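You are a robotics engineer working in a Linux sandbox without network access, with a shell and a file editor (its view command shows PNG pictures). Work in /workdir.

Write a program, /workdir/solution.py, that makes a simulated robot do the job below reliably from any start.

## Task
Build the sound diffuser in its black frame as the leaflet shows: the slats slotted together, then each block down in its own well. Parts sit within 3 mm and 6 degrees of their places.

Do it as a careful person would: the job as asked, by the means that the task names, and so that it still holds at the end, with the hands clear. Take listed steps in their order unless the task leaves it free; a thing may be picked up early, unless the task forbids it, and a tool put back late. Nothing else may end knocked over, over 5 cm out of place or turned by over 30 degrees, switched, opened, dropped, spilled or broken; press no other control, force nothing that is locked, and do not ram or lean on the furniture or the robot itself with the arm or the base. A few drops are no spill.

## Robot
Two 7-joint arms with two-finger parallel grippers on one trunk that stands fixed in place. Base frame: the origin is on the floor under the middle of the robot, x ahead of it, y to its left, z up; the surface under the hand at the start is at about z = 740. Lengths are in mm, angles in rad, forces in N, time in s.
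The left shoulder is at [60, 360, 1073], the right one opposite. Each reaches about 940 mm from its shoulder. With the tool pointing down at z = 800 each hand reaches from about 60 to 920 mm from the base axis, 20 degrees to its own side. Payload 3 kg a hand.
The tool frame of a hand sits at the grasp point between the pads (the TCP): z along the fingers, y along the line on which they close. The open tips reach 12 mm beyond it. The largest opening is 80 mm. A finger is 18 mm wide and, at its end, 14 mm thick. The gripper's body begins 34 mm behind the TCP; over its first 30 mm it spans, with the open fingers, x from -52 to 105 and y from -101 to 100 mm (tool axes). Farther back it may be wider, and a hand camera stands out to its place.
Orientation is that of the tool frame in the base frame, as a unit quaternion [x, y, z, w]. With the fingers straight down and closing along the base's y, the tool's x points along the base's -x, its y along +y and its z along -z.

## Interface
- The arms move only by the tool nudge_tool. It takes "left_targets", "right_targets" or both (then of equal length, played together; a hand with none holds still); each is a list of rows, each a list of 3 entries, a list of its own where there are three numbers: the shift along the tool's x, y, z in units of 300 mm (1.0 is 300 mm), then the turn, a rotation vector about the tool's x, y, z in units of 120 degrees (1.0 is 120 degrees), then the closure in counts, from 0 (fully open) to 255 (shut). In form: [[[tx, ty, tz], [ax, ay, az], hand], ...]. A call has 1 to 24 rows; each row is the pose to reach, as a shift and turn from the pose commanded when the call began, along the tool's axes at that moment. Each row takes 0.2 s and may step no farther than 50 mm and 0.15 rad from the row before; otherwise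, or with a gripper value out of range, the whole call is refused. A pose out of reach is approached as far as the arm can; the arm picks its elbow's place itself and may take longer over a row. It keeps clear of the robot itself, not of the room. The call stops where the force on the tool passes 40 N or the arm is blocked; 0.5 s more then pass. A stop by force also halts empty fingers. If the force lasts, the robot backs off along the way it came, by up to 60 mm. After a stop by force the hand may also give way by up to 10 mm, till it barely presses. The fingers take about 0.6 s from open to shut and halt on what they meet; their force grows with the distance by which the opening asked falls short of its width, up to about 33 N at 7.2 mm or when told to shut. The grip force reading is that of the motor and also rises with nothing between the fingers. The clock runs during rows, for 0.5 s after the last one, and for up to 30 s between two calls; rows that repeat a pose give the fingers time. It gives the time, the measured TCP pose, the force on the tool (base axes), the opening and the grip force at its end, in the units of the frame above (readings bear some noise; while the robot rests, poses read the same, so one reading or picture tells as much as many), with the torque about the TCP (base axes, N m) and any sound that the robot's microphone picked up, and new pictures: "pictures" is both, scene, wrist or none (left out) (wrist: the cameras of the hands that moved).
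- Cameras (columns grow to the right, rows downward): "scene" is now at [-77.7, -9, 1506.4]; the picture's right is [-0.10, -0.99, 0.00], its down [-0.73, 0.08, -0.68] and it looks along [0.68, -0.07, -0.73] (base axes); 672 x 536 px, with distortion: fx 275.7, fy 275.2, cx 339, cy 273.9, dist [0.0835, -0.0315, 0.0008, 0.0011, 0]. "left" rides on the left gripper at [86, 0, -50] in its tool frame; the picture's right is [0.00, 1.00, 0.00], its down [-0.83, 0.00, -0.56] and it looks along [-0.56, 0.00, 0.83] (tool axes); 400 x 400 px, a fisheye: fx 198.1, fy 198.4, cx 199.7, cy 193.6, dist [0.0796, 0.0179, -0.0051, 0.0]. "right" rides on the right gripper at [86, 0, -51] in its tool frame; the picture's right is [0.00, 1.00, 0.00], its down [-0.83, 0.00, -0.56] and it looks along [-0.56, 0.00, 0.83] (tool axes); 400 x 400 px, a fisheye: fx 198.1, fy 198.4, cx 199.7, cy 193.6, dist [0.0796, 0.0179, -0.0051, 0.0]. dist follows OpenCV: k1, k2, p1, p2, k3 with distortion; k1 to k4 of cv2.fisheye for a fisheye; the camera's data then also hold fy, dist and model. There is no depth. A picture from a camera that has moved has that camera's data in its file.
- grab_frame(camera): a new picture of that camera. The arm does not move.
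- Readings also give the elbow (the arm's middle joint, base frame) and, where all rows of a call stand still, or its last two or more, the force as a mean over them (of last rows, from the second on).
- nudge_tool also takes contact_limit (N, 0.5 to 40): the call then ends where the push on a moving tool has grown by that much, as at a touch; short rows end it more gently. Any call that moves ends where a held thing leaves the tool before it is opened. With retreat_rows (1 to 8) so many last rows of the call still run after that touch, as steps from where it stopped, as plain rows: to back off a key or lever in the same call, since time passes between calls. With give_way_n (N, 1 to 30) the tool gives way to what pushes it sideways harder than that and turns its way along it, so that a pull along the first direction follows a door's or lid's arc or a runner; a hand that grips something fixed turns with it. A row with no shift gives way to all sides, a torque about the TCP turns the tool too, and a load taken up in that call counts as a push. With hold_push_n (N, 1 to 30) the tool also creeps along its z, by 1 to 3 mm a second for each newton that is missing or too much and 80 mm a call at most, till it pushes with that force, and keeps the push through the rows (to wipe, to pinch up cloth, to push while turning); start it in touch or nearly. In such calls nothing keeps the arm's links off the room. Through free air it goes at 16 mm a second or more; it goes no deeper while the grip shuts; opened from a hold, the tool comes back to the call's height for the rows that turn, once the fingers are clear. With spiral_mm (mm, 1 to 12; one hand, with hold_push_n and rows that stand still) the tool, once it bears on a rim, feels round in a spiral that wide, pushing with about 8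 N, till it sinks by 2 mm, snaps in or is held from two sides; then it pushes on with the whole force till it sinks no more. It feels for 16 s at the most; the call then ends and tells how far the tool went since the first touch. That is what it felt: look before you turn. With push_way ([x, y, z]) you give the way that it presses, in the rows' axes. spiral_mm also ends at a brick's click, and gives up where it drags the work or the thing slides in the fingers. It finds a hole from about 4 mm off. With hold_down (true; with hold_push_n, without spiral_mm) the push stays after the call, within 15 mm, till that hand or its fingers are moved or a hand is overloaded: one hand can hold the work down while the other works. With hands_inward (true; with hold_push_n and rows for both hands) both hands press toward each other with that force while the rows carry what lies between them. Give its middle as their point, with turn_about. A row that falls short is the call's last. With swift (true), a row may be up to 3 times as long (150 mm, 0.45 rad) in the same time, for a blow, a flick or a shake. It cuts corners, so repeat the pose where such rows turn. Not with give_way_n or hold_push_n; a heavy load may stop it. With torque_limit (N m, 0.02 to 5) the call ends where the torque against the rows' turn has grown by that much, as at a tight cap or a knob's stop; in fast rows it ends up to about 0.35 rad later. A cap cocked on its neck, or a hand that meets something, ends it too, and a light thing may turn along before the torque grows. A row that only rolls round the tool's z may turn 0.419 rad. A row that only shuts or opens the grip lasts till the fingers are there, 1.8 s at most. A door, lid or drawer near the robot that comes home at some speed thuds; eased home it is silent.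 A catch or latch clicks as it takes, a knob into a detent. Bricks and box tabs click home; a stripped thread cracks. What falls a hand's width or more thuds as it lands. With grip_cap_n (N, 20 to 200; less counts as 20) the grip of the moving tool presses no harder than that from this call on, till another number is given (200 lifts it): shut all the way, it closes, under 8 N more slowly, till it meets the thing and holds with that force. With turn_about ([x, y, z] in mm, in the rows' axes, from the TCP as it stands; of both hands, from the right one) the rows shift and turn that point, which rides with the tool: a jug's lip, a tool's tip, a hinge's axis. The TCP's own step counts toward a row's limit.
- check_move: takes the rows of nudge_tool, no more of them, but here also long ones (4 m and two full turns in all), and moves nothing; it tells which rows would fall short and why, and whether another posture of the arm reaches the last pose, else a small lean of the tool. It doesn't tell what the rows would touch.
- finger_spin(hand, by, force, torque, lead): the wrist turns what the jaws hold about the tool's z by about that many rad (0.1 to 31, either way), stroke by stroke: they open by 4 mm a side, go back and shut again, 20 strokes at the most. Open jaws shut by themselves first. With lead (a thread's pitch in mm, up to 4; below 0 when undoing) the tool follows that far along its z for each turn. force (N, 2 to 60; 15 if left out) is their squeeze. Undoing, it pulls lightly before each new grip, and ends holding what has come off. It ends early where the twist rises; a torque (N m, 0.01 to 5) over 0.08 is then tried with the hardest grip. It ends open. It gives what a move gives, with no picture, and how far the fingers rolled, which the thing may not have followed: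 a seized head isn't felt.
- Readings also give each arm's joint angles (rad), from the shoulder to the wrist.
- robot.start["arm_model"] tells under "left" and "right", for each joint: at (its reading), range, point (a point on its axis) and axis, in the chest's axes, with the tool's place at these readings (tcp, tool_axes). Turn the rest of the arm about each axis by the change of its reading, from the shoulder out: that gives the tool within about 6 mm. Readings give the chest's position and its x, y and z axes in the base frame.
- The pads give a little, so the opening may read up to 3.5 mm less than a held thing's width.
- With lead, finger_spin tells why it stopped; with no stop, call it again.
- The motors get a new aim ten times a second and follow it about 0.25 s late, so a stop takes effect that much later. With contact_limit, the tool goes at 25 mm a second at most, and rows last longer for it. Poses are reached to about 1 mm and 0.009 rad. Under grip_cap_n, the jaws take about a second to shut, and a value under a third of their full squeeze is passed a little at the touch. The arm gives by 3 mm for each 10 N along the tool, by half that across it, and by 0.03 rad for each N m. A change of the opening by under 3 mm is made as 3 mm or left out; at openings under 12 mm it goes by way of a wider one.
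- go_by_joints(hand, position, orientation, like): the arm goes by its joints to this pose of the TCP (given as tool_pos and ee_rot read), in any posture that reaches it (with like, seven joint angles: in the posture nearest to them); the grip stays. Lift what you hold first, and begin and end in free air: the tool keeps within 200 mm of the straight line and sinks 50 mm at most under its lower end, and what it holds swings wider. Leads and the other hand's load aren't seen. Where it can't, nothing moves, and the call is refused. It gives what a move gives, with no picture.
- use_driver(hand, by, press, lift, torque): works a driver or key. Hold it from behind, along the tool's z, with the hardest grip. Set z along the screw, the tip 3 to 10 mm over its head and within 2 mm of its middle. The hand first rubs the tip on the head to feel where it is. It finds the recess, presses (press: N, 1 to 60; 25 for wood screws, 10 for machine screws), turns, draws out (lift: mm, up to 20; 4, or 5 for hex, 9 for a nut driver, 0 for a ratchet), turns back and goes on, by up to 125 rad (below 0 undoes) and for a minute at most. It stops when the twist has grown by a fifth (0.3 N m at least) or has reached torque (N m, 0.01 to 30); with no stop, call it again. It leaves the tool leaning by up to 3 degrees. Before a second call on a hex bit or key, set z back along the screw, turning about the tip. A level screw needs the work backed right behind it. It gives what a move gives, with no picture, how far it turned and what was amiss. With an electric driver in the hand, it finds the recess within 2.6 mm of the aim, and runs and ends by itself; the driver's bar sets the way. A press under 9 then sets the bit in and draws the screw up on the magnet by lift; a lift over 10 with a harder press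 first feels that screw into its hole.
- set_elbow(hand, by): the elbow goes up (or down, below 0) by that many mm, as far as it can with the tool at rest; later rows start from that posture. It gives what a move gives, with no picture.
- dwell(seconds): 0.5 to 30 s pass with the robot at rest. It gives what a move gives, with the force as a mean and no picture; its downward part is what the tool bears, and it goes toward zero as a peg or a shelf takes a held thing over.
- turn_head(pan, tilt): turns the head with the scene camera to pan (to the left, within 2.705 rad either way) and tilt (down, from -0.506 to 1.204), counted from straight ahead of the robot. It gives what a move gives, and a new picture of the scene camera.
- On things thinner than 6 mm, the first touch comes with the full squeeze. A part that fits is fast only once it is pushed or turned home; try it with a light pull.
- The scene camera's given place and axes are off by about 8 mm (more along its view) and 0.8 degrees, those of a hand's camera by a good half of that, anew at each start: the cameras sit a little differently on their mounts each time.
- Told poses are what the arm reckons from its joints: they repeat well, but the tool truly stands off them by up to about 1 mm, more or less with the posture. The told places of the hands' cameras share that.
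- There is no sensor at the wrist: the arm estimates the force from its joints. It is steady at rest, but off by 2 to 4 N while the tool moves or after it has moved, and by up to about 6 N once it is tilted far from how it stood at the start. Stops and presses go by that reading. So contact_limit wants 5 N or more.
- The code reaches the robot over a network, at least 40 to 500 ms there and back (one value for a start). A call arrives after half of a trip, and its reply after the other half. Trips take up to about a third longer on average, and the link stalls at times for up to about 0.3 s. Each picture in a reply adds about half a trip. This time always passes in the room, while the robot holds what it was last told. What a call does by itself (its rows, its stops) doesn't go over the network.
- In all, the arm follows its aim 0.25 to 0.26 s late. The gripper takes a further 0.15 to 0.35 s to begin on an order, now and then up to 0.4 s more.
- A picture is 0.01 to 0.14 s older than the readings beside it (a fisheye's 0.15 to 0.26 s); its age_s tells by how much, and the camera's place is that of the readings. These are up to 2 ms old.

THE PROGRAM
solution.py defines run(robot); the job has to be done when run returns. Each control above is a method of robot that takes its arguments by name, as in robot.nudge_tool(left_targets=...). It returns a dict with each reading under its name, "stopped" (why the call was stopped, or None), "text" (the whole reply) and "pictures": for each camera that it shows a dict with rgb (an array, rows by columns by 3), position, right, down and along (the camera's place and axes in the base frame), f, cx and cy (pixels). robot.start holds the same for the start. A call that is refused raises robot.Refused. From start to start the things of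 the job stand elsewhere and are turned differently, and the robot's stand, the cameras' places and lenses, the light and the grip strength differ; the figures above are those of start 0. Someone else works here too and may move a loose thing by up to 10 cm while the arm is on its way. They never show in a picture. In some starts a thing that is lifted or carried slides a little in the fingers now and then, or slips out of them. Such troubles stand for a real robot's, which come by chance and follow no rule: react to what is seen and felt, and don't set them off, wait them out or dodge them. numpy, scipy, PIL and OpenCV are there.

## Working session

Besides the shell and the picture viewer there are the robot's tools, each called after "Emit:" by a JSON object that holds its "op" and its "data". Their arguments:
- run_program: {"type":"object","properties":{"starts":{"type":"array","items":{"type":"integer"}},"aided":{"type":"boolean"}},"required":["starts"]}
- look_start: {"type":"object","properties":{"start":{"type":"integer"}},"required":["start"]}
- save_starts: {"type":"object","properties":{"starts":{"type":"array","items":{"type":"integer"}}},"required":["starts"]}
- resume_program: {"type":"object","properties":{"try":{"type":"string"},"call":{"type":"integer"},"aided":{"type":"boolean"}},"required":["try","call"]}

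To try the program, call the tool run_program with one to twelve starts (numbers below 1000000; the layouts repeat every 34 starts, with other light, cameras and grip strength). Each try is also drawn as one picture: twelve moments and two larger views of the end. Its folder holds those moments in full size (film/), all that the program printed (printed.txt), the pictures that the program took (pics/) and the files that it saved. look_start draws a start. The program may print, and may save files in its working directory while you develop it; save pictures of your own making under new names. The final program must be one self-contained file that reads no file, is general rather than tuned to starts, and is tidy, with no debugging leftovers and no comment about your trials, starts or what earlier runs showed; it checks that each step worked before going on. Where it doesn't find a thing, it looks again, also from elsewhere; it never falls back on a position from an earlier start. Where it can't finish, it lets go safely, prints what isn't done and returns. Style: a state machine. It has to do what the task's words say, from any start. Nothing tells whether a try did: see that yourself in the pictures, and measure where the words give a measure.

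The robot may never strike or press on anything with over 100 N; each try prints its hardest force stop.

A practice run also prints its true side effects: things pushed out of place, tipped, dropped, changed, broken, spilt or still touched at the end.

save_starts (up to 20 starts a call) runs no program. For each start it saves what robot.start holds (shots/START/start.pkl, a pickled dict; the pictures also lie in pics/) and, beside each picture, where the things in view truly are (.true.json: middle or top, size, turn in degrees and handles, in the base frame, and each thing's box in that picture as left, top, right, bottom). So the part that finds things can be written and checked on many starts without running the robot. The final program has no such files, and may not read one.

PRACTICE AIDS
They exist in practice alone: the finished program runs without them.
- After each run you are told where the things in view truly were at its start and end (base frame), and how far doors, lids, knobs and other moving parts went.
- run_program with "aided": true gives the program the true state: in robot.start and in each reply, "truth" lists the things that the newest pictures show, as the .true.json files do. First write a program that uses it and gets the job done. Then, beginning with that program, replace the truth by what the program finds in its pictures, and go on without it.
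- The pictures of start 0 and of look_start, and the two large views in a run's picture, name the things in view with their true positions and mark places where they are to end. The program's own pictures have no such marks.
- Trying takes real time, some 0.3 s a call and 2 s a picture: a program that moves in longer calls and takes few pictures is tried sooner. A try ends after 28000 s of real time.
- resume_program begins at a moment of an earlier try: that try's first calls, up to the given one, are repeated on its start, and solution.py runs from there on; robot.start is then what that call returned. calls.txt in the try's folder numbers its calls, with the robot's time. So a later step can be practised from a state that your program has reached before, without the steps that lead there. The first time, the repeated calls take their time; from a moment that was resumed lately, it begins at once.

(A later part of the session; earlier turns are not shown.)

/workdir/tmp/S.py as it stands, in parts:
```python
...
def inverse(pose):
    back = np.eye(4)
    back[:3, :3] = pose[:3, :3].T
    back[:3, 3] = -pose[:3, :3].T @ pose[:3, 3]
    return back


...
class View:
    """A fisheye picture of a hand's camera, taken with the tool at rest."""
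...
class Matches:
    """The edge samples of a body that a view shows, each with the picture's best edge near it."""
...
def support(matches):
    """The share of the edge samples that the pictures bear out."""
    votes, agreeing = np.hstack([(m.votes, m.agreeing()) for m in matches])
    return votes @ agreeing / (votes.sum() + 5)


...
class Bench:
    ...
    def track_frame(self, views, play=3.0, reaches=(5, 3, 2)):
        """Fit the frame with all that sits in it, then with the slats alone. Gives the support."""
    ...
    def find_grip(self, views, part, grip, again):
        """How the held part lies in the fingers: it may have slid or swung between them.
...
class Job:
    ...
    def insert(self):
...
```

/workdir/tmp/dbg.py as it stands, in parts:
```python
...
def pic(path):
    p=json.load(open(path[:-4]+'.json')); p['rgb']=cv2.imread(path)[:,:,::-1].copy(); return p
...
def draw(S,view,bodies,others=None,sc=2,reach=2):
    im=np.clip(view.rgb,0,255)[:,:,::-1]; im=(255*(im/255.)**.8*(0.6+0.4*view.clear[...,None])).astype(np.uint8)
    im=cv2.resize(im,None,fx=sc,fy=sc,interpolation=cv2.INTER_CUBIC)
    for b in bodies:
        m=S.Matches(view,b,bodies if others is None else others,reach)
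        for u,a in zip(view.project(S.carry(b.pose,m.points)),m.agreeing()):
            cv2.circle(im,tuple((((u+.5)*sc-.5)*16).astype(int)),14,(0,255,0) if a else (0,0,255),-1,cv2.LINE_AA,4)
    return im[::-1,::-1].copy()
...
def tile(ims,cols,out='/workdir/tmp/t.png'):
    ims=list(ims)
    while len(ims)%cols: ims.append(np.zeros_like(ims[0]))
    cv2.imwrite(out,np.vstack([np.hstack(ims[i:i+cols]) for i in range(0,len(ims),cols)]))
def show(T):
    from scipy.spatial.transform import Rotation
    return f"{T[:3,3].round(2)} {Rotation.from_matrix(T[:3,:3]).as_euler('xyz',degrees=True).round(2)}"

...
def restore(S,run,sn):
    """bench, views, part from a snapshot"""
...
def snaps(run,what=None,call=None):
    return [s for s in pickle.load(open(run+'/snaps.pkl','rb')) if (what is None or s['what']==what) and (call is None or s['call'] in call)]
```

```bash
cd /workdir; cat tmp/t40.py; cat tmp/pic.py; cat src/b_vision.py
```

```text
# grip snapshots: raw crop, prior overlay, fitted overlay
import sys; sys.path.insert(0,'/workdir/tmp')
from dbg import *
import S
ims=[]
for a in sys.argv[1:]:
    run,call,again=a.split(':'); run='runs/'+run; sn=[s for s in snaps(run) if s['what']=='grip' and s['call']<=int(call)][-1]; b,V,part=restore(S,run,sn)
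    v=V[0]; part.pose=v.tool@S.inverse(sn['extra']); c=v.project(part.pose[:3,3]); c=np.clip((1200-c*3).astype(int),220,980)
    cr=lambda im: im[c[1]-220:c[1]+220,c[0]-220:c[0]+220].copy()
    ims+= [cr(draw(S,v,[],b.bodies,sc=3)), cr(draw(S,v,[part],b.bodies,sc=3))]
    g=b.find_grip(V,part,sn["extra"],again=='1'); ims.append(cr(draw(S,v,[part],b.bodies,sc=3)))
    print(sn['call'],show(S.inverse(g)@sn['extra']))
tile(ims,3)
# pic.py RUN CALL... : pictures of calls side by side -> tmp/t.png
import sys; sys.path.insert(0,'/workdir/tmp')
from dbg import *
import os
run='runs/'+sys.argv[1]; ims=[]
if os.path.exists('tmp/t.png'): os.remove('tmp/t.png')
for i in map(int,sys.argv[2:]):
    im=cv2.resize(cv2.imread(picfile(run,i))[::-1,::-1],(600,600),interpolation=cv2.INTER_CUBIC).copy()
    cv2.putText(im,f'{i}',(5,20),0,0.7,(0,255,255),2); ims.append(im)
tile(ims,min(3,len(ims)))
# ---------------------------------------------------------------------------------------------
# Pictures
# ---------------------------------------------------------------------------------------------

# Colours relative to the table top: log(red / green) and log(blue / green) with their spreads,
# and the range of the log brightness.
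COLOURS = {"wood": (0.01, -0.03, 0.04, 0.06, -1.3, 0.6),
           "white": (-0.075, 0.10, 0.025, 0.04, -0.75, 0.6),
           "grey": (-0.13, 0.25, 0.035, 0.05, -0.4, 0.7),
           "black": (-0.13, 0.26, 0.04, 0.06, -2.8, -0.65),
           "orange": (0.44, -0.39, 0.09, 0.12, -1.6, 0.2),
           "green": (-0.52, -0.07, 0.14, 0.11, -2.0, -0.2),
           "brown": (0.16, 0.02, 0.06, 0.07, -2.0, -0.5),
           "yellow": (0.10, -0.85, 0.08, 0.25, -1.0, 0.3)}
# What a colour may pass for on a side face, which is lit by its surroundings.
SHADED = {"white": (("wood", 0.7),), "wood": (("brown", 0.4),)}
TABLE_RGB = np.array([170.0, 148.0, 113.0], np.float32)
NOISE_FLOOR = 10.0


def log_colour(rgb):
    logs = np.log(np.maximum(rgb, 0) + NOISE_FLOOR)
    return np.stack([logs[..., 0] - logs[..., 1], logs[..., 2] - logs[..., 1], logs.mean(-1)], -1)


def colour_shares(rgb):
    """For each colour, the probability that a pixel has it."""
    u, v, light = np.moveaxis(log_colour(cv2.GaussianBlur(rgb, (0, 0), 0.7)) - log_colour(TABLE_RGB), -1, 0)
    odds = {}
    for name, (u0, v0, du, dv, darkest, brightest) in COLOURS.items():
        beyond = (light - np.clip(light, darkest, brightest)) / 0.08
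        odds[name] = (1 + (((u - u0) / du) ** 2 + ((v - v0) / dv) ** 2 + beyond ** 2) / 8) ** -5
    total = sum(odds.values()) + 1e-4
    return {name: (value / total).astype(np.float32) for name, value in odds.items()}


def sample(image, pixels):
    """The image's values at pixels (... x 2), and 0 beyond its border."""
    flat = pixels.reshape(-1, 2).astype(np.float32)
    padded = np.resize(flat, (len(flat) // 1024 + 1, 1024, 2))
    values = cv2.remap(image, padded, None, cv2.INTER_LINEAR).reshape(-1, *image.shape[2:])
    return values[:len(flat)].reshape(pixels.shape[:-1] + image.shape[2:])


class Camera:
    """A hand's camera. Its mount leads from its told pose to its true one."""

    def __init__(self):
        self.mount, self.table_colours = np.eye(4), []

    def balanced(self, rgb, clear):
        """The picture, scaled so that the table top has its standard colour."""
        pixels = cv2.blur(rgb, (3, 3))[::3, ::3][clear[::3, ::3] > 0]
        tints, lit = log_colour(pixels)[:, :2], pixels.mean(1) > 60
        table = np.median(self.table_colours, 0) if self.table_colours else TABLE_RGB
        for spread in (0.05, 0.04) if self.table_colours else (0.12, 0.09, 0.07, 0.05, 0.04, 0.04):
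            weights = lit * np.exp(-0.5 * (((tints - log_colour(table)[:2]) / [0.6 * spread, spread]) ** 2).sum(1))
            table = (weights @ pixels + table) / (weights.sum() + 1)
        self.table_colours.append(table * TABLE_RGB.mean() / table.mean())
        gain = TABLE_RGB / np.median(self.table_colours, 0) * TABLE_RGB.mean() / table.mean()
        return rgb * gain.astype(np.float32)


class View:
    """A fisheye picture of a hand's camera, taken with the tool at rest."""

    def __init__(self, picture, camera, tool, opening):
        self.camera, self.tool = camera, tool
        self.told = shift(*picture["position"])
        self.told[:3, :3] = Rotation.from_matrix(
            np.array([picture["right"], picture["down"], picture["along"]]).T).as_matrix()
        self.focal = np.array([picture["f"], picture["fy"]])
        self.centre = np.array([picture["cx"], picture["cy"]])
        self.lens = np.array(picture["dist"], float)
        self.clear = self._clear_pixels(picture["rgb"], opening)
        self.rgb = camera.balanced(picture["rgb"].astype(np.float32), self.clear)
        self.shares = colour_shares(self.rgb)

    @property
    def pose(self):
        return self.told @ self.camera.mount

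    def project(self, points):
        local = carry(inverse(self.pose), points)
        radius = np.hypot(local[..., 0], local[..., 1]) + 1e-9
        theta = np.minimum(np.arctan2(radius, local[..., 2]), 1.5)
        bent = theta * (1 + theta ** 2 * np.polyval(self.lens[::-1], theta ** 2))
        return local[..., :2] * (bent / radius)[..., None] * self.focal + self.centre

    def _clear_pixels(self, rgb, opening):
        """1 where the picture shows neither the hand itself nor the rim of the lens."""
        height, width = rgb.shape[:2]
        grid = np.stack(np.meshgrid(np.arange(1.5, width, 4), np.arange(1.5, height, 4)), -1)
        bent = (grid - self.centre) / self.focal
        thetas = np.linspace(0, 1.5, 100)
        theta = np.interp(np.linalg.norm(bent, axis=-1),
                          thetas * (1 + thetas ** 2 * np.polyval(self.lens[::-1], thetas ** 2)), thetas)
        rays = np.dstack([unit(bent) * np.sin(theta)[..., None], np.cos(theta)]).reshape(-1, 3)
        in_tool = inverse(self.tool) @ self.pose
        covered = crosses(in_tool[:3, 3], carry(in_tool, 300 * rays), hand_boxes(opening)[:9], margin=1.0)
        clear = cv2.resize((~covered).reshape(grid.shape[:2]).astype(np.uint8), (width, height),
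                           interpolation=cv2.INTER_NEAREST)
        columns, rows = np.meshgrid(np.arange(width), np.arange(height))
        clear &= np.hypot(columns - self.centre[0], rows - self.centre[1]) < 0.59 * width
        return cv2.erode(clear, np.ones((5, 5), np.uint8), borderValue=0).astype(np.float32)

    def sees(self, body, points, others):
        """Which of these points of the body are in plain sight?"""
        seen = sample(self.clear, self.project(points)) > 0.5
        for other in [body] + [o for o in others if o is not body]:
            if seen.any():
                back = inverse(other.pose)
                boxes = other.shape.boxes if other is body or other.kind == "frame" else other.shape.hull
                margin = -0.1 if other is body else -0.6 if other.kind == "frame" or other.is_slat else 1.0
                seen[seen] = ~crosses(carry(back, self.pose[:3, 3]), carry(back, points[seen]), boxes, margin)
        return seen


# ---------------------------------------------------------------------------------------------
# Fitting models to pictures
# ---------------------------------------------------------------------------------------------

class Matches:
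    """The edge samples of a body that a view shows, each with the picture's best edge near it."""

    def __init__(self, view, body, others, reach):
        self.view, self.body = view, body
        point = carry(body.pose, body.shape.edges[0])
        tangent, first, second, over_first, over_second = body.shape.edges[1:] @ body.pose[:3, :3].T
        to_eye = view.pose[:3, 3] - point
        faces_eye = np.array([(to_eye * first).sum(1) > 0, (to_eye * second).sum(1) > 0])
        pixel = view.project(point)
        along = view.project(point + 0.5 * tangent) - pixel
        across = unit(along)[:, ::-1] * [1, -1]
        across *= np.sign(((view.project(point + first + second) - pixel) * across).sum(1))[:, None]
        face_widths = [np.abs(((view.project(point + over) - pixel) * across).sum(1))
                       for over in (over_first, over_second)]
        crease = faces_eye.all(0)
        keep = faces_eye.any(0) & ~(crease & (np.minimum(*face_widths) < 3.0))
        keep &= np.abs((unit(to_eye) * tangent).sum(1)) < 0.97
        keep[keep] = view.sees(body, point[keep], others)

        self.points, self.across, self.crease = body.shape.edges[0][keep], across[keep], crease[keep]
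        self.crosswise = body.shape.edges[1][keep, 0] == 0
        # Edges seen end-on have little say, and so have light sides, which fade into their shadow.
        faded = (np.maximum(first, second)[keep, 2] < 0.5) & (body.shape.colour in SHADED)
        self.votes = np.linalg.norm(np.cross(unit(to_eye), tangent), axis=1)[keep] * np.where(faded, 0.4, 1)
        self.scale = view.focal[0] / np.linalg.norm(to_eye[keep], axis=1)            # pixels per mm
        self.offsets, self.strengths = self._search(pixel[keep], unit(along[keep]), reach)
        self.targets = pixel[keep] + self.across * self.offsets[:, None]
        grain = 0.27 * self.crease * body.kind.endswith("block")        # a block's own grain makes such edges
        self.weights = np.clip((self.strengths - grain) / (0.45 - grain), 0, 1) ** 2 * np.clip(self.scale, 0.4, 1.5)

    def _search(self, pixel, along, reach):
        """Offset and strength of the best edge across each sample. It has the body's colour inside."""
        offsets = np.arange(-reach - 2.5, reach + 2.6, 0.5)
        line = pixel[:, None] + self.across[:, None] * offsets[None, :, None]
        band = line[None] + along[None, :, None] * np.arange(-1.0, 1.1)[:, None, None, None]
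        rgb = sample(self.view.rgb, band).mean(0)
        colour = self.body.shape.colour
        own = sum(weight * sample(self.view.shares[name], band).mean(0)
                  for name, weight in ((colour, 1), *SHADED.get(colour, ())))
        clear = sample(self.view.clear, line)[:, 4:-4]
        rise = np.linalg.norm(rgb[:, 6:-2] - rgb[:, 2:-6], axis=2)
        contrast = rise / (np.linalg.norm(rgb[:, 4:-4], axis=2) + 40)
        inside, outside = own[:, :-8], own[:, 8:]
        fitting = np.where(self.crease[:, None], np.minimum(inside, outside),
                           inside * (1 + 0.6 * np.maximum(inside - outside, 0)))
        strength = (np.sqrt(contrast) * (0.15 + fitting) * clear)[:, 1:-1]
        before, at, after = rise[:, :-2], rise[:, 1:-1], rise[:, 2:]
        strength *= (at >= before) & (at > after)
        offsets = offsets[5:-5]
        best = np.arange(len(pixel)), (strength * np.exp(-(offsets / reach) ** 2)).argmax(1)
        refined = (before - after)[best] / np.minimum(2 * (before - 2 * at + after)[best], -1e-6)
        return offsets[best[1]] + 0.5 * np.clip(refined, -0.5, 0.5), strength[best]

    def errors(self):
        pixel = self.view.project(carry(self.body.pose, self.points))
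        return ((pixel - self.targets) * self.across).sum(1)

    def agreeing(self):
        """Which samples have a real edge where the model says? The table's grain is none along a slat."""
        faintest = np.where(self.body.is_slat & ~self.crosswise, 0.32, 0.2)
        return (self.strengths > faintest) & (np.abs(self.errors()) < np.maximum(1.0, 0.6 * self.scale))


def fit(views, bodies, others, place, spreads, reaches):
    """Move things by place(x) until the bodies' edges lie on those of the views.

    spreads are the standard deviations of x beforehand, and reaches the distances in pixels within
    which edges are sought, round by round. Gives the last matches.
    """
    spreads = np.asarray(spreads, float)
    x = np.zeros(len(spreads))                      # in units of the spreads
    for reach in reaches:
        place(x * spreads)
        matches = [Matches(view, body, others, reach) for view in views for body in bodies]
        weights = np.concatenate([m.weights for m in matches])

        def errors(at):
            place(at * spreads)
            return np.concatenate([m.errors() for m in matches])

        error = errors(x)
        slopes = np.array([(errors(x + 0.01 * e) - error) / 0.01 for e in np.eye(len(x))]).T
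        change = np.zeros(len(x))
        for tolerance in np.geomspace(reach, max(reach / 5, 0.5), 6):
            trust = weights / (1 + ((error + slopes @ change) / tolerance) ** 2) ** 2
            known = slopes.T @ (slopes * trust[:, None]) + np.eye(len(x))
            change = -np.linalg.solve(known, slopes.T @ (trust * error) + x)
        x += change
    place(x * spreads)
    return matches


def support(matches):
    """The share of the edge samples that the pictures bear out."""
    votes, agreeing = np.hstack([(m.votes, m.agreeing()) for m in matches])
    return votes @ agreeing / (votes.sum() + 5)


def crosswise_support(matches):
    """The same for ends and slots, which tell a slat from any other long edge."""
    votes, agreeing = np.hstack([(m.votes * m.crosswise, m.agreeing()) for m in matches])
    return (votes @ agreeing + 6) / (votes.sum() + 6)


def adjust(views, bodies, others, spreads, reaches, axes=None):
    """Fit bodies that move as one, along and about the given axes. Gives the matches."""
    axes = shift(*bodies[0].pose[:3, 3]) if axes is None else axes
    in_axes = [inverse(axes) @ body.pose for body in bodies]

    def place(x):
        moved = axes @ step(x)
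        for body, pose in zip(bodies, in_axes):
            body.pose = moved @ pose

    return fit(views, bodies, others, place, spreads, reaches)


def nearest(views, body):
    """Up to three views that show the body best."""
    nearness = [sample(view.clear, view.project(body.corners)).mean() / distance(body.pose, view.pose)
                for view in views]
    return [views[i] for i in np.argsort(nearness)[::-1][:3] if nearness[i] >= 0.55 * max(nearness)]


def coverage(views, body, others):
    """The share of the body's visible faces that shows its colour, and the share that is visible."""
    point, normal = carry(body.pose, body.shape.faces[0]), body.shape.faces[1] @ body.pose[:3, :3].T
    coloured = seen = facing = 1e-9
    for view in views:
        weights = np.maximum((unit(view.pose[:3, 3] - point) * normal).sum(1) - 0.15, 0)
        if body.shape.colour in SHADED:
            weights *= np.maximum(normal[:, 2], 0.05)
        facing += weights.sum()
        weights *= view.sees(body, point, others)
        seen += weights.sum()
        coloured += weights @ sample(view.shares[body.shape.colour], view.project(point))
    return coloured / seen, seen / facing


# ---------------------------------------------------------------------------------------------
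# Finding things anywhere
# ---------------------------------------------------------------------------------------------

class Plan:
    """What the views show on a level plane, as square maps with x down the rows and y across."""
    CELL = 1.6

    def __init__(self, views, middle, radius, height):
        self.views, self.middle = views, np.asarray(middle, float)
        self.half = int(radius / self.CELL)
        ticks = np.arange(-self.half, self.half + 1) * self.CELL
        x, y = np.meshgrid(self.middle[0] + ticks, self.middle[1] + ticks, indexing="ij")
        points = np.stack([x, y, np.full_like(x, height)], -1)
        self.pixels = [view.project(points) for view in views]
        self.weights = []
        for view, pixels in zip(views, self.pixels):
            steepness = np.maximum(unit(view.pose[:3, 3] - points)[..., 2], 0)
            self.weights.append(sample(view.clear, pixels) * steepness.astype(np.float32) ** 4)
        self.total = sum(self.weights) + 0.005

    def _mean(self, maps):
        return sum(m * w for m, w in zip(maps, self.weights)) / self.total

    def share(self, colour):
        return self._mean(sample(v.shares[colour], p) for v, p in zip(self.views, self.pixels))

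    def edges(self):
        """The edges' strength (0 to 1) times cosine and sine of twice their normal's angle."""
        cosines, sines = [], []
        for view, pixels in zip(self.views, self.pixels):
            image = cv2.GaussianBlur(log_colour(sample(view.rgb, pixels)), (0, 0), 0.7)
            dx, dy = np.gradient(image, self.CELL, axis=(0, 1))
            strength = (dx * dx + dy * dy).sum(2) + 0.02 ** 2
            cosines.append((dx * dx - dy * dy).sum(2) / strength)
            sines.append((2 * dx * dy).sum(2) / strength)
        return self._mean(cosines), self._mean(sines)

    def rectangles(self, colour, length, width, count):
        """The best rectangles of this size and colour, as score, x, y and yaw."""
        own, (cosine, sine) = self.share(colour), self.edges()
        rows, columns = max(round(length / self.CELL), 1), max(round(width / self.CELL), 1)
        period = np.pi / 2 if length == width else np.pi
        found = []
        for yaw in np.linspace(0, period, int(period * length / 5), endpoint=False):
            matrix = cv2.getRotationMatrix2D((self.half, self.half), np.degrees(yaw), 1)

            def turned(image):
                return cv2.warpAffine(image.astype(np.float32), matrix, image.shape,
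                                      flags=cv2.INTER_LINEAR | cv2.WARP_INVERSE_MAP)

            def weaker(image, dx, dy):
                return np.minimum(*[cv2.warpAffine(image, np.float32([[1, 0, s * dy], [0, 1, s * dx]]), image.shape)
                                    for s in (-0.5 / self.CELL, 0.5 / self.CELL)])

            edge = turned(cosine * np.cos(2 * yaw) + sine * np.sin(2 * yaw))
            ends = weaker(cv2.blur(edge, (columns | 1, 1)), length, 0)
            sides = weaker(cv2.blur(-edge, (1, rows | 1)), 0, width)
            end_share = max(width / (length + width), 0.15)
            score = (np.maximum(end_share * ends + (1 - end_share) * sides, 0)
                     * cv2.blur(turned(own), (max(columns - 2, 1) | 1, (rows - 2) | 1)))
            for row, column in np.argwhere((score == cv2.dilate(score, np.ones((7, 7)))) & (score > 0.12)):
                offset = turn(z=yaw)[:2, :2] @ [row - self.half, column - self.half] * self.CELL
                found.append((float(score[row, column]), *(self.middle + offset), yaw))
        best = []
        for one in sorted(found, reverse=True):
            spots = [turn(z=-yaw)[:2, :2] @ [one[1] - x, one[2] - y] for _, x, y, yaw in best]
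            if all(abs(a) > 0.4 * length or abs(b) > max(0.4 * width, 6) for a, b in spots):
                best.append(one)
                if len(best) == count:
                    break
        return best


class Space:
    """What the views show at all heights: a grid that is near 1 where all of them see a colour."""
    CELL = 7.0

    def __init__(self, views, middle, colour, blocks):
        self.origin = np.array([middle[0] - 350, middle[1] - 700, TABLE])
        points = self.origin + self.CELL * np.moveaxis(np.indices((90, 200, 22)), 0, -1)
        coloured, total = 0, 0.1
        for view in views:
            depths = np.full_like(view.clear, 1e4)      # up to the known blocks, which hide what lies behind
            for block in sorted(blocks, key=lambda block: -distance(view.pose, block.pose)):
                outline = cv2.convexHull(view.project(block.corners).astype(np.int32))
                cv2.fillConvexPoly(depths, outline, distance(view.pose, block.pose) - 25)
            pixels, away = view.project(points), np.linalg.norm(points - view.pose[:3, 3], axis=-1)
            weight = sample(view.clear, pixels) * (away < sample(depths, pixels)) * np.minimum(250 / away, 1.5) ** 2
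            coloured, total = coloured + weight * sample(view.shares[colour], pixels), total + weight
        self.grid = (coloured / total) ** 3

    def slanted_poses(self, shape, count):
        """The poses in which the shape best fills the thickest patches, unless they are about level."""
        random, thickness = np.random.default_rng(0), ndimage.uniform_filter(self.grid, 5, mode="constant")
        peaks = np.argwhere((thickness == ndimage.maximum_filter(thickness, 9)) & (thickness > 0.25))
        inside = shape.edges[0][::5] * (1 - 6 / shape.size)
        for peak in sorted(peaks, key=lambda peak: -thickness[tuple(peak)])[:count]:
            best = np.append(self.origin + self.CELL * peak, np.zeros(3))
            for spread in np.geomspace(1, 0.1, 8):
                tried = random.normal(np.resize(best, (1500, 6)), np.repeat([10 * spread, spread ** 2], 3))
                points = tried[:, None, :3] + inside @ Rotation.from_rotvec(-tried[:, 3:]).as_matrix()
                filled = ndimage.map_coordinates(self.grid, (points - self.origin).T / self.CELL, order=1).mean(0)
                best = tried[np.argsort(-filled)[:15]]
            poses = [step(best[0]) @ turn(z=roll * DEGREE) for roll in (0, -30, 30) if filled.max() > 0.4]
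            yield from (pose for pose in poses if np.abs(pose[2, :3]).max() < np.cos(15 * DEGREE))
```

```bash
cd /workdir; rm -f tmp/t.png; python3 tmp/t40.py 032_start144:335:0 032_start144:438:0 032_start144:454:0; cat tmp/dbg.py; cat tmp/ins.py
```

```text
335 [ 2.25 -0.18  5.  ] [ 0.1  -3.82 -0.02]
438 [ 0.75 -0.41 -0.11] [-0.14 -0.54  0.02]
454 [ 1.22 -0.2   1.32] [-0.21 -1.17  0.08]
import sys,json,glob,pickle,time
import numpy as np, cv2
np.set_printoptions(suppress=True,precision=2,linewidth=200)
def pic(path):
    p=json.load(open(path[:-4]+'.json')); p['rgb']=cv2.imread(path)[:,:,::-1].copy(); return p
def mkview(S,path,cam,opening=80):
    p=pic(path); told=np.eye(4); told[:3,:3]=np.array([p['right'],p['down'],p['along']]).T; told[:3,3]=p['position']
    nom=np.eye(4); nom[:3,:3]=np.array([[0,1,0],[-.827,0,-.562],[-.562,0,.827]]).T; nom[:3,3]=[86,0,-50.5]
    return S.View(p,cam,told@np.linalg.inv(nom),opening)
def draw(S,view,bodies,others=None,sc=2,reach=2):
    im=np.clip(view.rgb,0,255)[:,:,::-1]; im=(255*(im/255.)**.8*(0.6+0.4*view.clear[...,None])).astype(np.uint8)
    im=cv2.resize(im,None,fx=sc,fy=sc,interpolation=cv2.INTER_CUBIC)
    for b in bodies:
        m=S.Matches(view,b,bodies if others is None else others,reach)
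        for u,a in zip(view.project(S.carry(b.pose,m.points)),m.agreeing()):
            cv2.circle(im,tuple((((u+.5)*sc-.5)*16).astype(int)),14,(0,255,0) if a else (0,0,255),-1,cv2.LINE_AA,4)
    return im[::-1,::-1].copy()
PAL={'wood':(60,140,190),'white':(255,255,255),'grey':(150,150,150),'black':(90,0,0),'orange':(0,100,255),'green':(0,200,0),'brown':(120,0,160),'yellow':(0,255,255)}
def classes(view):
    return sum(view.shares[k][...,None]*np.array(c) for k,c in PAL.items()).astype(np.uint8)[::-1,::-1].copy()
def tile(ims,cols,out='/workdir/tmp/t.png'):
    ims=list(ims)
    while len(ims)%cols: ims.append(np.zeros_like(ims[0]))
    cv2.imwrite(out,np.vstack([np.hstack(ims[i:i+cols]) for i in range(0,len(ims),cols)]))
def show(T):
    from scipy.spatial.transform import Rotation
    return f"{T[:3,3].round(2)} {Rotation.from_matrix(T[:3,:3]).as_euler('xyz',degrees=True).round(2)}"

_VC={}; _PF={}
def picfile(run,n):
    import os
    if run not in _PF:
        st,c=pickle.load(open(run+'/calls.pkl','rb')); files=sorted(glob.glob(run+'/pics/*.png'),key=lambda f:int(os.path.basename(f).split('_')[0]))[3:]
        _PF[run]=dict(zip([i+1 for i,(_,k,o) in enumerate(c) if not isinstance(o,str) and o.get('pictures')],files))
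    return _PF[run][n]
def restore(S,run,sn):
    """bench, views, part from a snapshot"""
    b=S.Bench()
    if sn['frame'] is not None: b.set_frame(sn['frame'].copy())
    if sn['leaflet'] is not None: b.leaflet=S.Body('leaflet',sn['leaflet'])
    for s,p in zip(b.seats,sn['seats']):
        if p is not None: s.part=S.Body(s.kind,p.copy())
    b.loose=[S.Body(k,p.copy()) for k,p in sn['loose']]
    views=[]
    for (n,h),tool,op,mount in sn['views']:
        if (run,n) not in _VC:
            if len(_VC)>40: _VC.clear()
            cam=S.Camera(); cam.mount=mount; _VC[run,n]=S.View(pic(picfile(run,n)),cam,tool,op); _VC[run,n].tag=(n,h)
        views.append(_VC[run,n])
    part=None
    if sn['part']: part=b.bodies[sn['part'][2]] if sn['part'][2] is not None else S.Body(sn['part'][0],sn['part'][1].copy())
    return b,views,part
def snaps(run,what=None,call=None):
    return [s for s in pickle.load(open(run+'/snaps.pkl','rb')) if (what is None or s['what']==what) and (call is None or s['call'] in call)]
# statistics of block insertions over logs
import glob,re,sys,numpy as np
from collections import defaultdict
rows=defaultdict(list)
for f in sorted(glob.glob('runs/0[12]*/log.txt')):
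    run=f.split('/')[1]
    if run[:3]<sys.argv[1]: continue
    kind=None; L=open(f).read().split('\n')
    for i,l in enumerate(L):
        m=re.match(r'== \w+ (\w+) block, row',l)
        if l.startswith('=='): kind=m and m.group(1); g=[]
        if kind and l.startswith('   grip'): g.append(l)
        if kind and l.startswith('#') and l.endswith('INSERT'):
            t=[x for x in L[i+1:i+4] if 'touch' in x or 'end at' in x]
            num=lambda s:[float(x) for x in re.findall(r'-?\d+\.?\d*',s)]
            a=num(t[0]); e=num([x for x in t if 'end at' in x][0]) if any('end at' in x for x in t) else None
            rows[kind].append((run,l.split()[0],'STOP' in t[0],a[3],a[6],e and e[2],num(g[0]) if g else None, t[1] if len(t)>2 else ''))
for k,r in rows.items():
    lag=np.array([x[3] for x in r]); print(k,len(r),'lag pct',np.percentile(lag,[1,50,90,99]).round(1))
    G=np.array([x[6] for x in r if x[6]]); print('   grip mark',np.percentile(G[:,0],[1,10,50]).round(2),'sd',G[:,1:].std(0).round(2),'mean',G[:,1:].mean(0).round(2))
    for x in r:
        if x[2] or x[3]>1.6 or (x[5] or 0)>2.5: print('   ',x)
```

View /workdir/tmp/t.png

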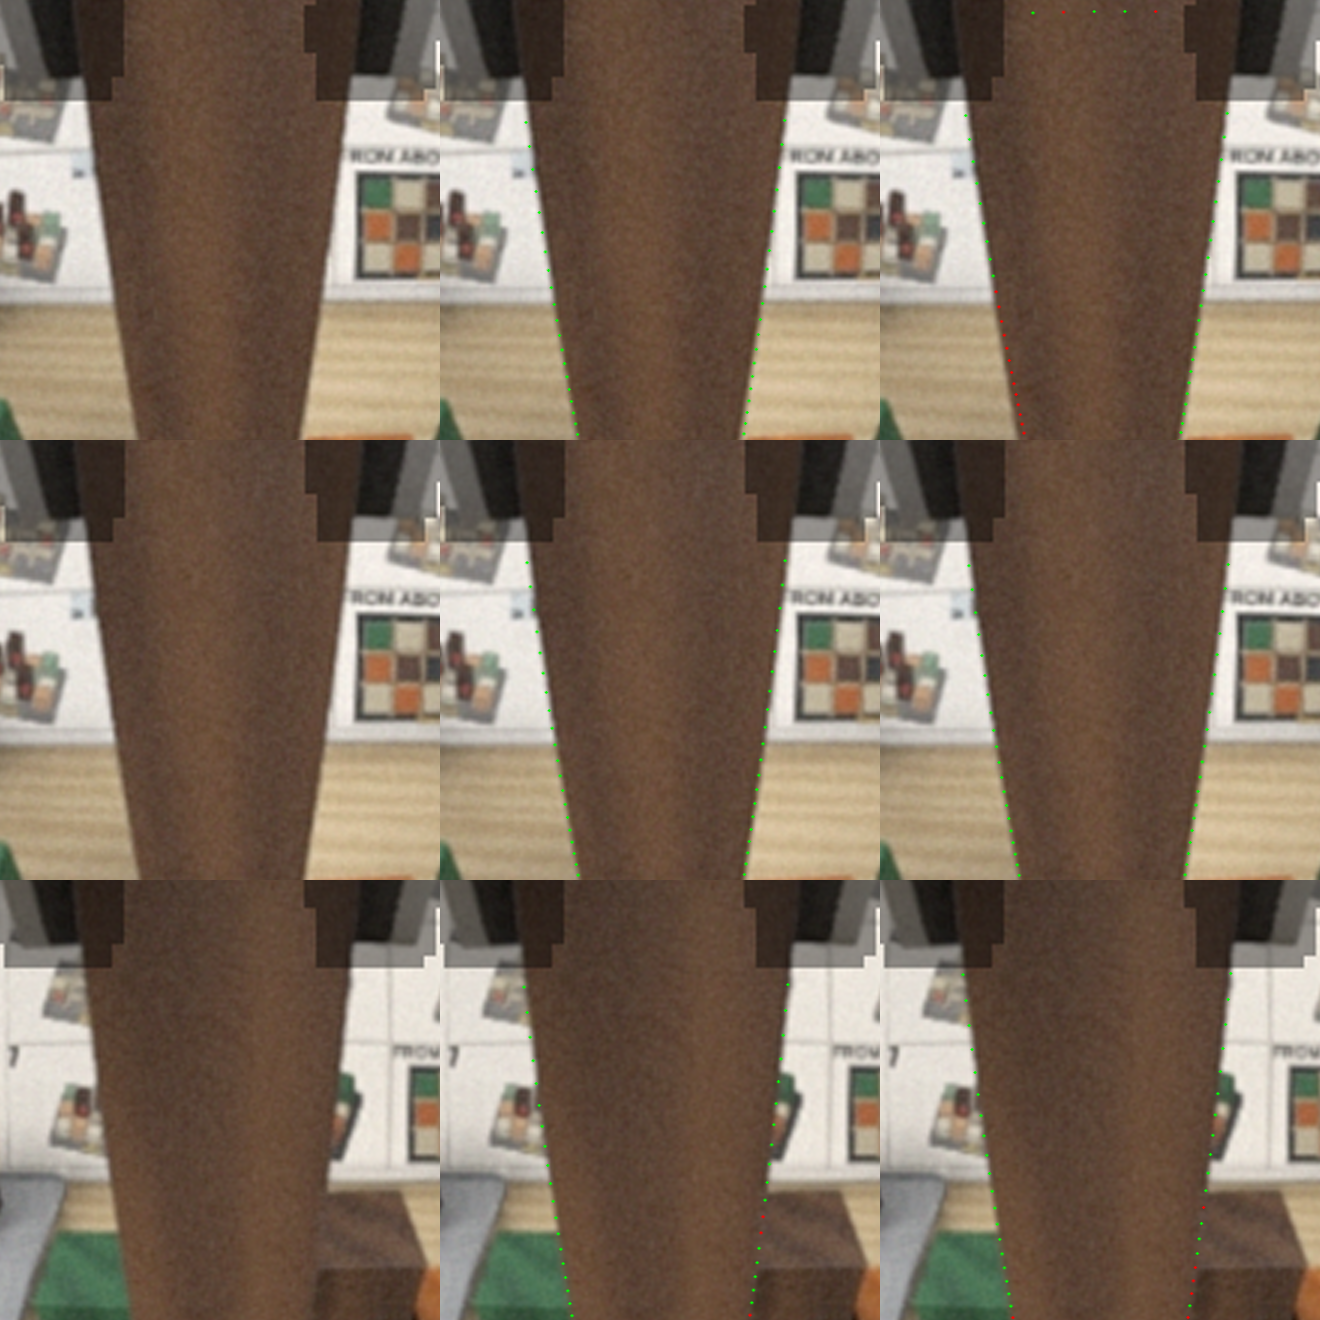

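```bash
cd /workdir; cat > tmp/t50.py <<'E'
# grip snapshots, whole pictures: prior overlay, fitted overlay
import sys; sys.path.insert(0,'/workdir/tmp')
from dbg import *
import S
ims=[]
for a in sys.argv[1:]:
    run,call,again=a.split(':'); run='runs/'+run; sn=[s for s in snaps(run) if s['what']=='grip' and s['call']<=int(call)][-1]; b,V,part=restore(S,run,sn)
    v=V[0]; part.pose=v.tool@S.inverse(sn['extra'])
    cr=lambda im: im[:, 250:950].copy()
    ims+= [cr(draw(S,v,[part],b.bodies,sc=3))]
    print('prior support', S.support([S.Matches(v,part,b.bodies,2)]))
    g=b.find_grip(V,part,sn["extra"],again=='1'); ims.append(cr(draw(S,v,[part],b.bodies,sc=3)))
    print(sn['call'],show(S.inverse(g)@sn['extra']), S.support([S.Matches(v,part,b.bodies,2)]))
tile(ims,2)
E
rm -f tmp/t.png; python3 tmp/t50.py 032_start144:335:0
```

```text
prior support 0.609567620448018
335 [ 2.25 -0.18  5.  ] [ 0.1  -3.82 -0.02] 0.7381294366759229
```

View /workdir/tmp/t.png

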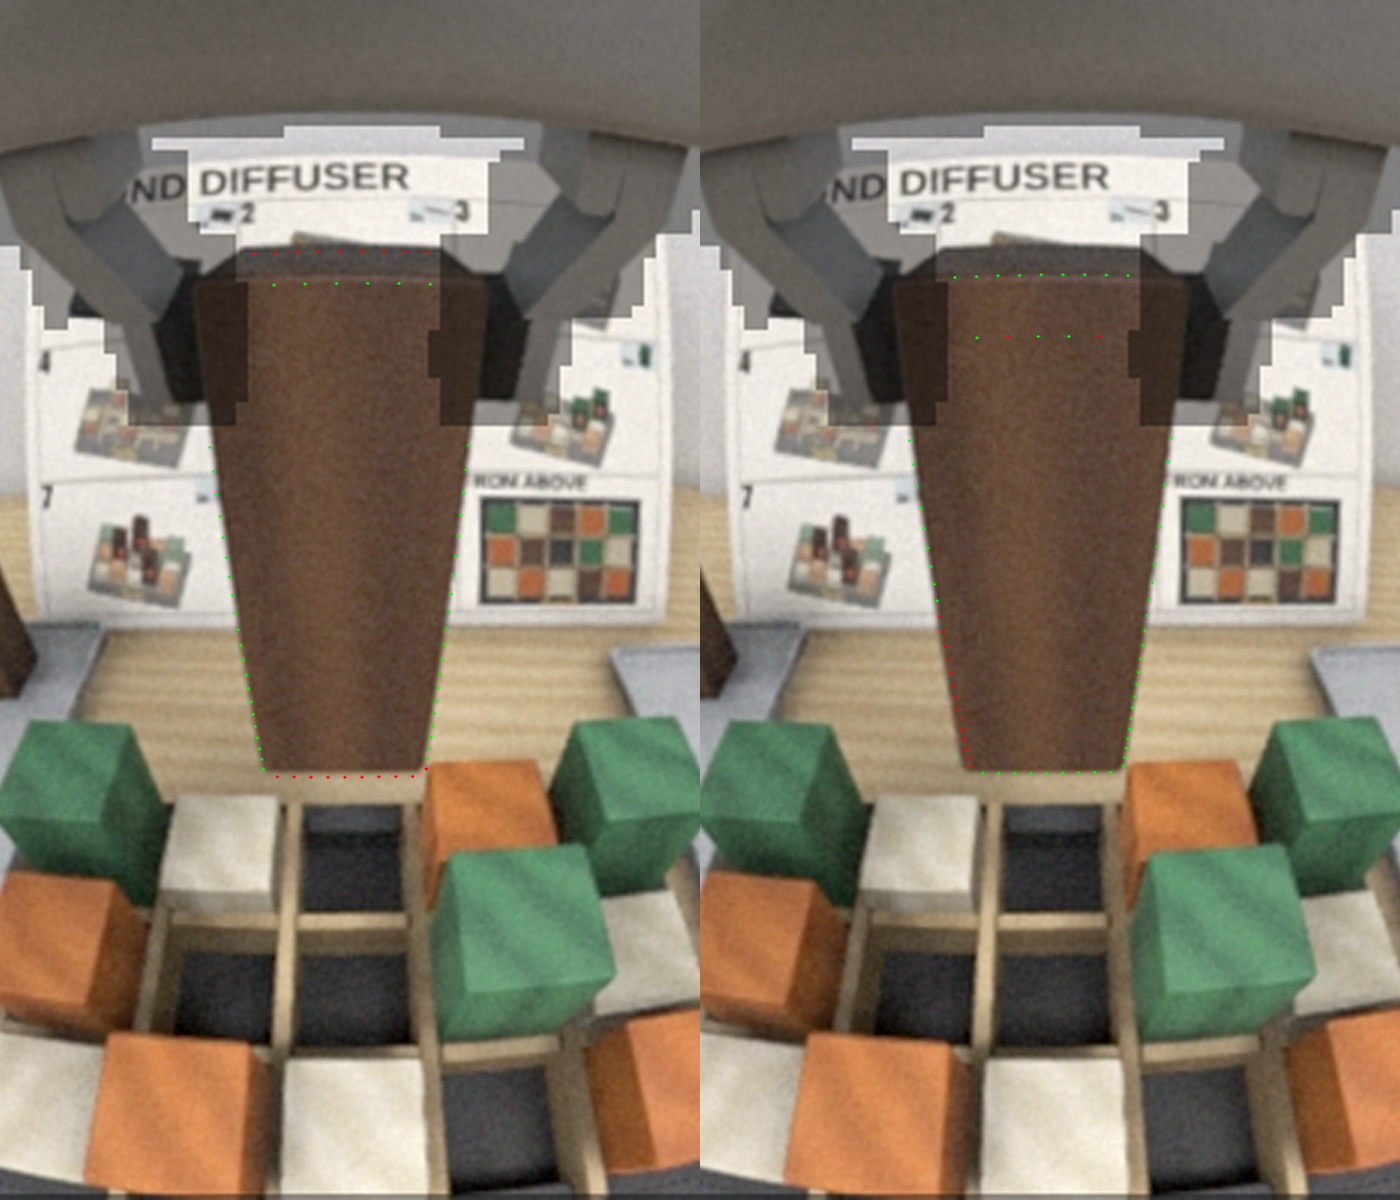

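```bash
cd /workdir; ls runs/031_start142/pics | head -100 | grep png | tr '\n' ' '; cat runs/031_start142/pics/$(ls runs/031_start142/pics | grep json | sed -n 20p); grep -n "mount" runs/032_start142/log.txt; cat tmp/replay.py | head -60
```

```text
000_left.png 000_right.png 000_scene.png 003_left.png 005_left.png 006_left.png 008_left.png 009_left.png 012_right.png 014_right.png 015_right.png 017_right.png 019_right.png 020_right.png 022_right.png 025_left.png 026_left.png 027_left.png 031_left.png 037_left.png 044_left.png 047_left.png 053_left.png 057_left.png 067_left.png 071_left.png 080_left.png 084_left.png 093_left.png 097_left.png 106_left.png 110_left.png 119_left.png 122_left.png 132_left.png 135_left.png 144_left.png 148_left.png 157_left.png 160_left.png 169_left.png 172_left.png 182_left.png 188_left.png 190_right.png 192_right.png 193_right.png 194_right.png 195_right.png 197_left.png {"position": [628.0, 501.9, 1000.4], "right": [0.0011, 1.0, -0.0021], "down": [0.7167, 0.0007, 0.6974], "along": [0.6974, -0.0023, -0.7167], "f": 198.1, "cx": 199.7, "cy": 193.6, "fy": 198.4, "dist": [0.0796, 0.0179, -0.0051, 0.0], "model": "fisheye", "age_s": 0.191}5:   mount True [ 4.5 -1.3 -8.7][-0.5 -0.2 -0.1] [661.1 -39.2 740. ][ 0.   0.  -0.2]
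6:   mount True [-2.4 -5.5 -4.8][-0.4  0.4 -0.1] [659.8 -39.  740. ][0.  0.  0.2]
# replays a run's own program on its recorded replies, with the present add-on
import sys,os,pickle,cv2,json
d=os.path.abspath(sys.argv[1]); st,calls=pickle.load(open(d+'/calls.pkl','rb'))
src=open(d+'/solution.py').read().split('# ======================= development')[0]+open('/workdir/tmp/dev.py').read()
import glob; files=sorted(glob.glob(d+'/pics/*.png'),key=lambda f:int(os.path.basename(f).split('_')[0]))[3:]
class R:
    class Refused(Exception): pass
    start=st; i=0
    def __getattr__(s,n):
        def g(**k):
            nn,kk,o=calls[s.i]; s.i+=1; assert nn==n,(s.i,nn,n)
            if isinstance(o,str): raise s.Refused(o)
            o=dict(o)
            if o.get('pictures'): o['pictures']={h:dict(p,rgb=cv2.imread(files.pop(0))[:,:,::-1].copy()) for h,p in o['pictures'].items()}
            return o
        return g
os.makedirs('/workdir/tmp/rp',exist_ok=True); os.chdir('/workdir/tmp/rp')
import types; m=types.ModuleType('sol'); sys.modules['sol']=m; exec(src,m.__dict__); m.run(R())
os.system(f'cp snaps.pkl {d}/')
```

```bash
cd /workdir; cat > tmp/t51.py <<'E'
# emulate the measurements of 031_start142's first long slat
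import sys; sys.path.insert(0,'/workdir/tmp')
from dbg import *
import S
sn=[s for s in snaps('runs/032_start142') if s['what']=='grip' and s['part'][0]=='long slat'][0]
b,V,part=restore(S,'runs/032_start142',sn)
cam=V[0].camera; v0=V[0]
rel=S.inverse(v0.told)@v0.tool
grip=sn['extra']; ims=[]
for n,again in ((53,0),(57,1),(67,0),(71,1),(80,0),(84,1),(93,0),(97,1),(106,0),(110,1),(119,0),(122,1),(132,0),(135,1),(144,0),(148,1),(157,0),(160,1),(169,0),(172,1)):
    p=pic(f'runs/031_start142/pics/{n:03d}_left.png')
    v=S.View(p,cam,np.eye(4),4.6); v=S.View(p,cam,v.told@rel,4.6)
    g=b.find_grip([v],part,grip,again); s=S.support([S.Matches(v,part,b.bodies,2)])
    f=b.track_frame([v])
    print(n,'tool',show(v.tool),'grip',round(s,2),show(S.inverse(g)@sn['extra']),'frame',round(f,2),show(b.frame.pose)); grip=g
    if n in (53,57,67,71): ims.append(draw(S,v,[part,b.frame],b.bodies,sc=2))
tile(ims,2)
E
rm -f tmp/t.png; python3 tmp/t51.py
```

```text
53 tool [683.5  -39.74 893.53] [179.96  -0.02  89.97] grip 0.86 [-0.24  0.77 -0.05] [-0.05 -0.12  0.22] frame 0.81 [661.24 -39.16 740.32] [-0.   -0.01 -0.16]
57 tool [683.76 -39.12 804.3 ] [179.94  -0.04  89.93] grip 0.81 [-0.23  0.73 -0.01] [-0.11 -0.09  0.22] frame 0.83 [661.34 -39.8  740.26] [ 0.01 -0.1  -0.25]
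67 tool [683.18 -39.43 893.81] [179.72  -0.03  90.01] grip 0.76 [-5.87  0.58 11.29] [0.28 0.65 0.27] frame 0.81 [661.37 -39.18 740.21] [-0.02  0.   -0.16]
71 tool [683.77 -33.53 811.53] [179.59  -2.02  90.  ] grip 0.77 [-5.97  0.49 11.47] [0.39 0.67 0.32] frame 0.84 [661.14 -39.58 740.25] [ 0.02 -0.14 -0.24]
80 tool [682.98 -33.73 901.26] [179.46  -2.33  90.  ] grip 0.78 [-6.95  0.53 12.83] [0.63 1.56 0.22] frame 0.8 [661.32 -39.14 740.19] [ 0.    0.01 -0.18]
84 tool [682.97 -32.36 816.58] [179.04   0.35  90.01] grip 0.81 [-6.95  0.53 12.83] [0.67 1.57 0.24] frame 0.83 [661.35 -39.36 740.2 ] [-0.02 -0.07 -0.22]
93 tool [683.3  -32.14 905.58] [179.25   0.55  90.08] grip 0.73 [-6.78  0.63 12.64] [0.69 3.75 0.36] frame 0.77 [661.56 -39.33 740.33] [ 0.01 -0.01 -0.19]
97 tool [683.39 -31.24 816.97] [179.36   3.59  90.53] grip 0.75 [-6.72  0.61 12.56] [0.65 3.74 0.4 ] frame 0.82 [661.47 -39.21 740.27] [ 0.   -0.09 -0.21]
106 tool [683.13 -31.91 906.21] [179.38   3.55  90.18] grip 0.76 [-6.32  0.62 13.69] [0.78 7.2  0.41] frame 0.76 [661.72 -39.29 740.21] [ 0.01 -0.   -0.17]
110 tool [683.   -31.04 817.54] [179.17   6.41  90.1 ] grip 0.81 [-6.28  0.62 13.66] [0.71 7.23 0.46] frame 0.84 [661.5 -39.3 740.3] [ 0.03 -0.11 -0.24]
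119 tool [683.46 -30.73 906.67] [179.28   6.67  90.38] grip 0.79 [-6.02  0.64 14.58] [ 0.79 10.49  0.49] frame 0.83 [661.53 -39.38 740.36] [-0.02 -0.   -0.19]
122 tool [683.24 -30.72 817.29] [179.15  10.37  90.3 ] grip 0.79 [-5.99  0.69 14.55] [ 0.72 10.48  0.5 ] frame 0.82 [661.49 -39.87 738.97] [ 0.06 -0.07 -0.27]
132 tool [683.02 -31.49 908.06] [179.15   9.99  90.4 ] grip 0.82 [-0.37  0.82 12.36] [ 0.59 12.92  0.55] frame 0.85 [661.75 -39.58 740.28] [-0.    0.01 -0.16]
135 tool [683.71 -36.41 816.81] [179.35  12.86  90.43] grip 0.84 [-0.14  0.79 12.31] [ 0.47 12.94  0.59] frame 0.82 [661.65 -39.8  740.24] [ 0.08 -0.1  -0.28]
144 tool [683.68 -37.09 906.36] [179.23  12.82  89.94] grip 0.8 [ 1.23  0.85 11.93] [ 0.53 15.4   0.69] frame 0.84 [661.72 -39.51 740.35] [-0.02  0.   -0.21]
148 tool [683.43 -38.22 816.64] [179.39  15.13  90.47] grip 0.8 [ 1.33  0.85 11.88] [ 0.47 15.42  0.69] frame 0.84 [661.56 -39.95 740.31] [ 0.05 -0.14 -0.28]
157 tool [683.06 -38.82 905.5 ] [179.46  15.58  90.28] grip 0.82 [-4.72  0.42 14.3 ] [ 0.68 11.71  0.45] frame 0.8 [661.63 -39.74 740.17] [-0.01  0.01 -0.2 ]
160 tool [683.85 -32.26 817.82] [179.26  11.66  90.29] grip 0.8 [-4.74  0.39 14.28] [ 0.69 11.71  0.47] frame 0.83 [661.72 -39.5  740.36] [ 0.06 -0.08 -0.27]
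169 tool [683.7  -32.01 907.16] [179.27  11.93  90.09] grip 0.81 [ 1.56  0.7  12.25] [ 0.47 15.68  0.36] frame 0.85 [661.86 -39.44 740.44] [-0.04 -0.01 -0.14]
172 tool [683.91 -38.   816.93] [179.46  15.77  90.13] grip 0.77 [ 1.6   0.61 12.23] [ 0.42 15.73  0.44] frame 0.85 [661.69 -40.19 740.23] [ 0.04 -0.11 -0.3 ]
```

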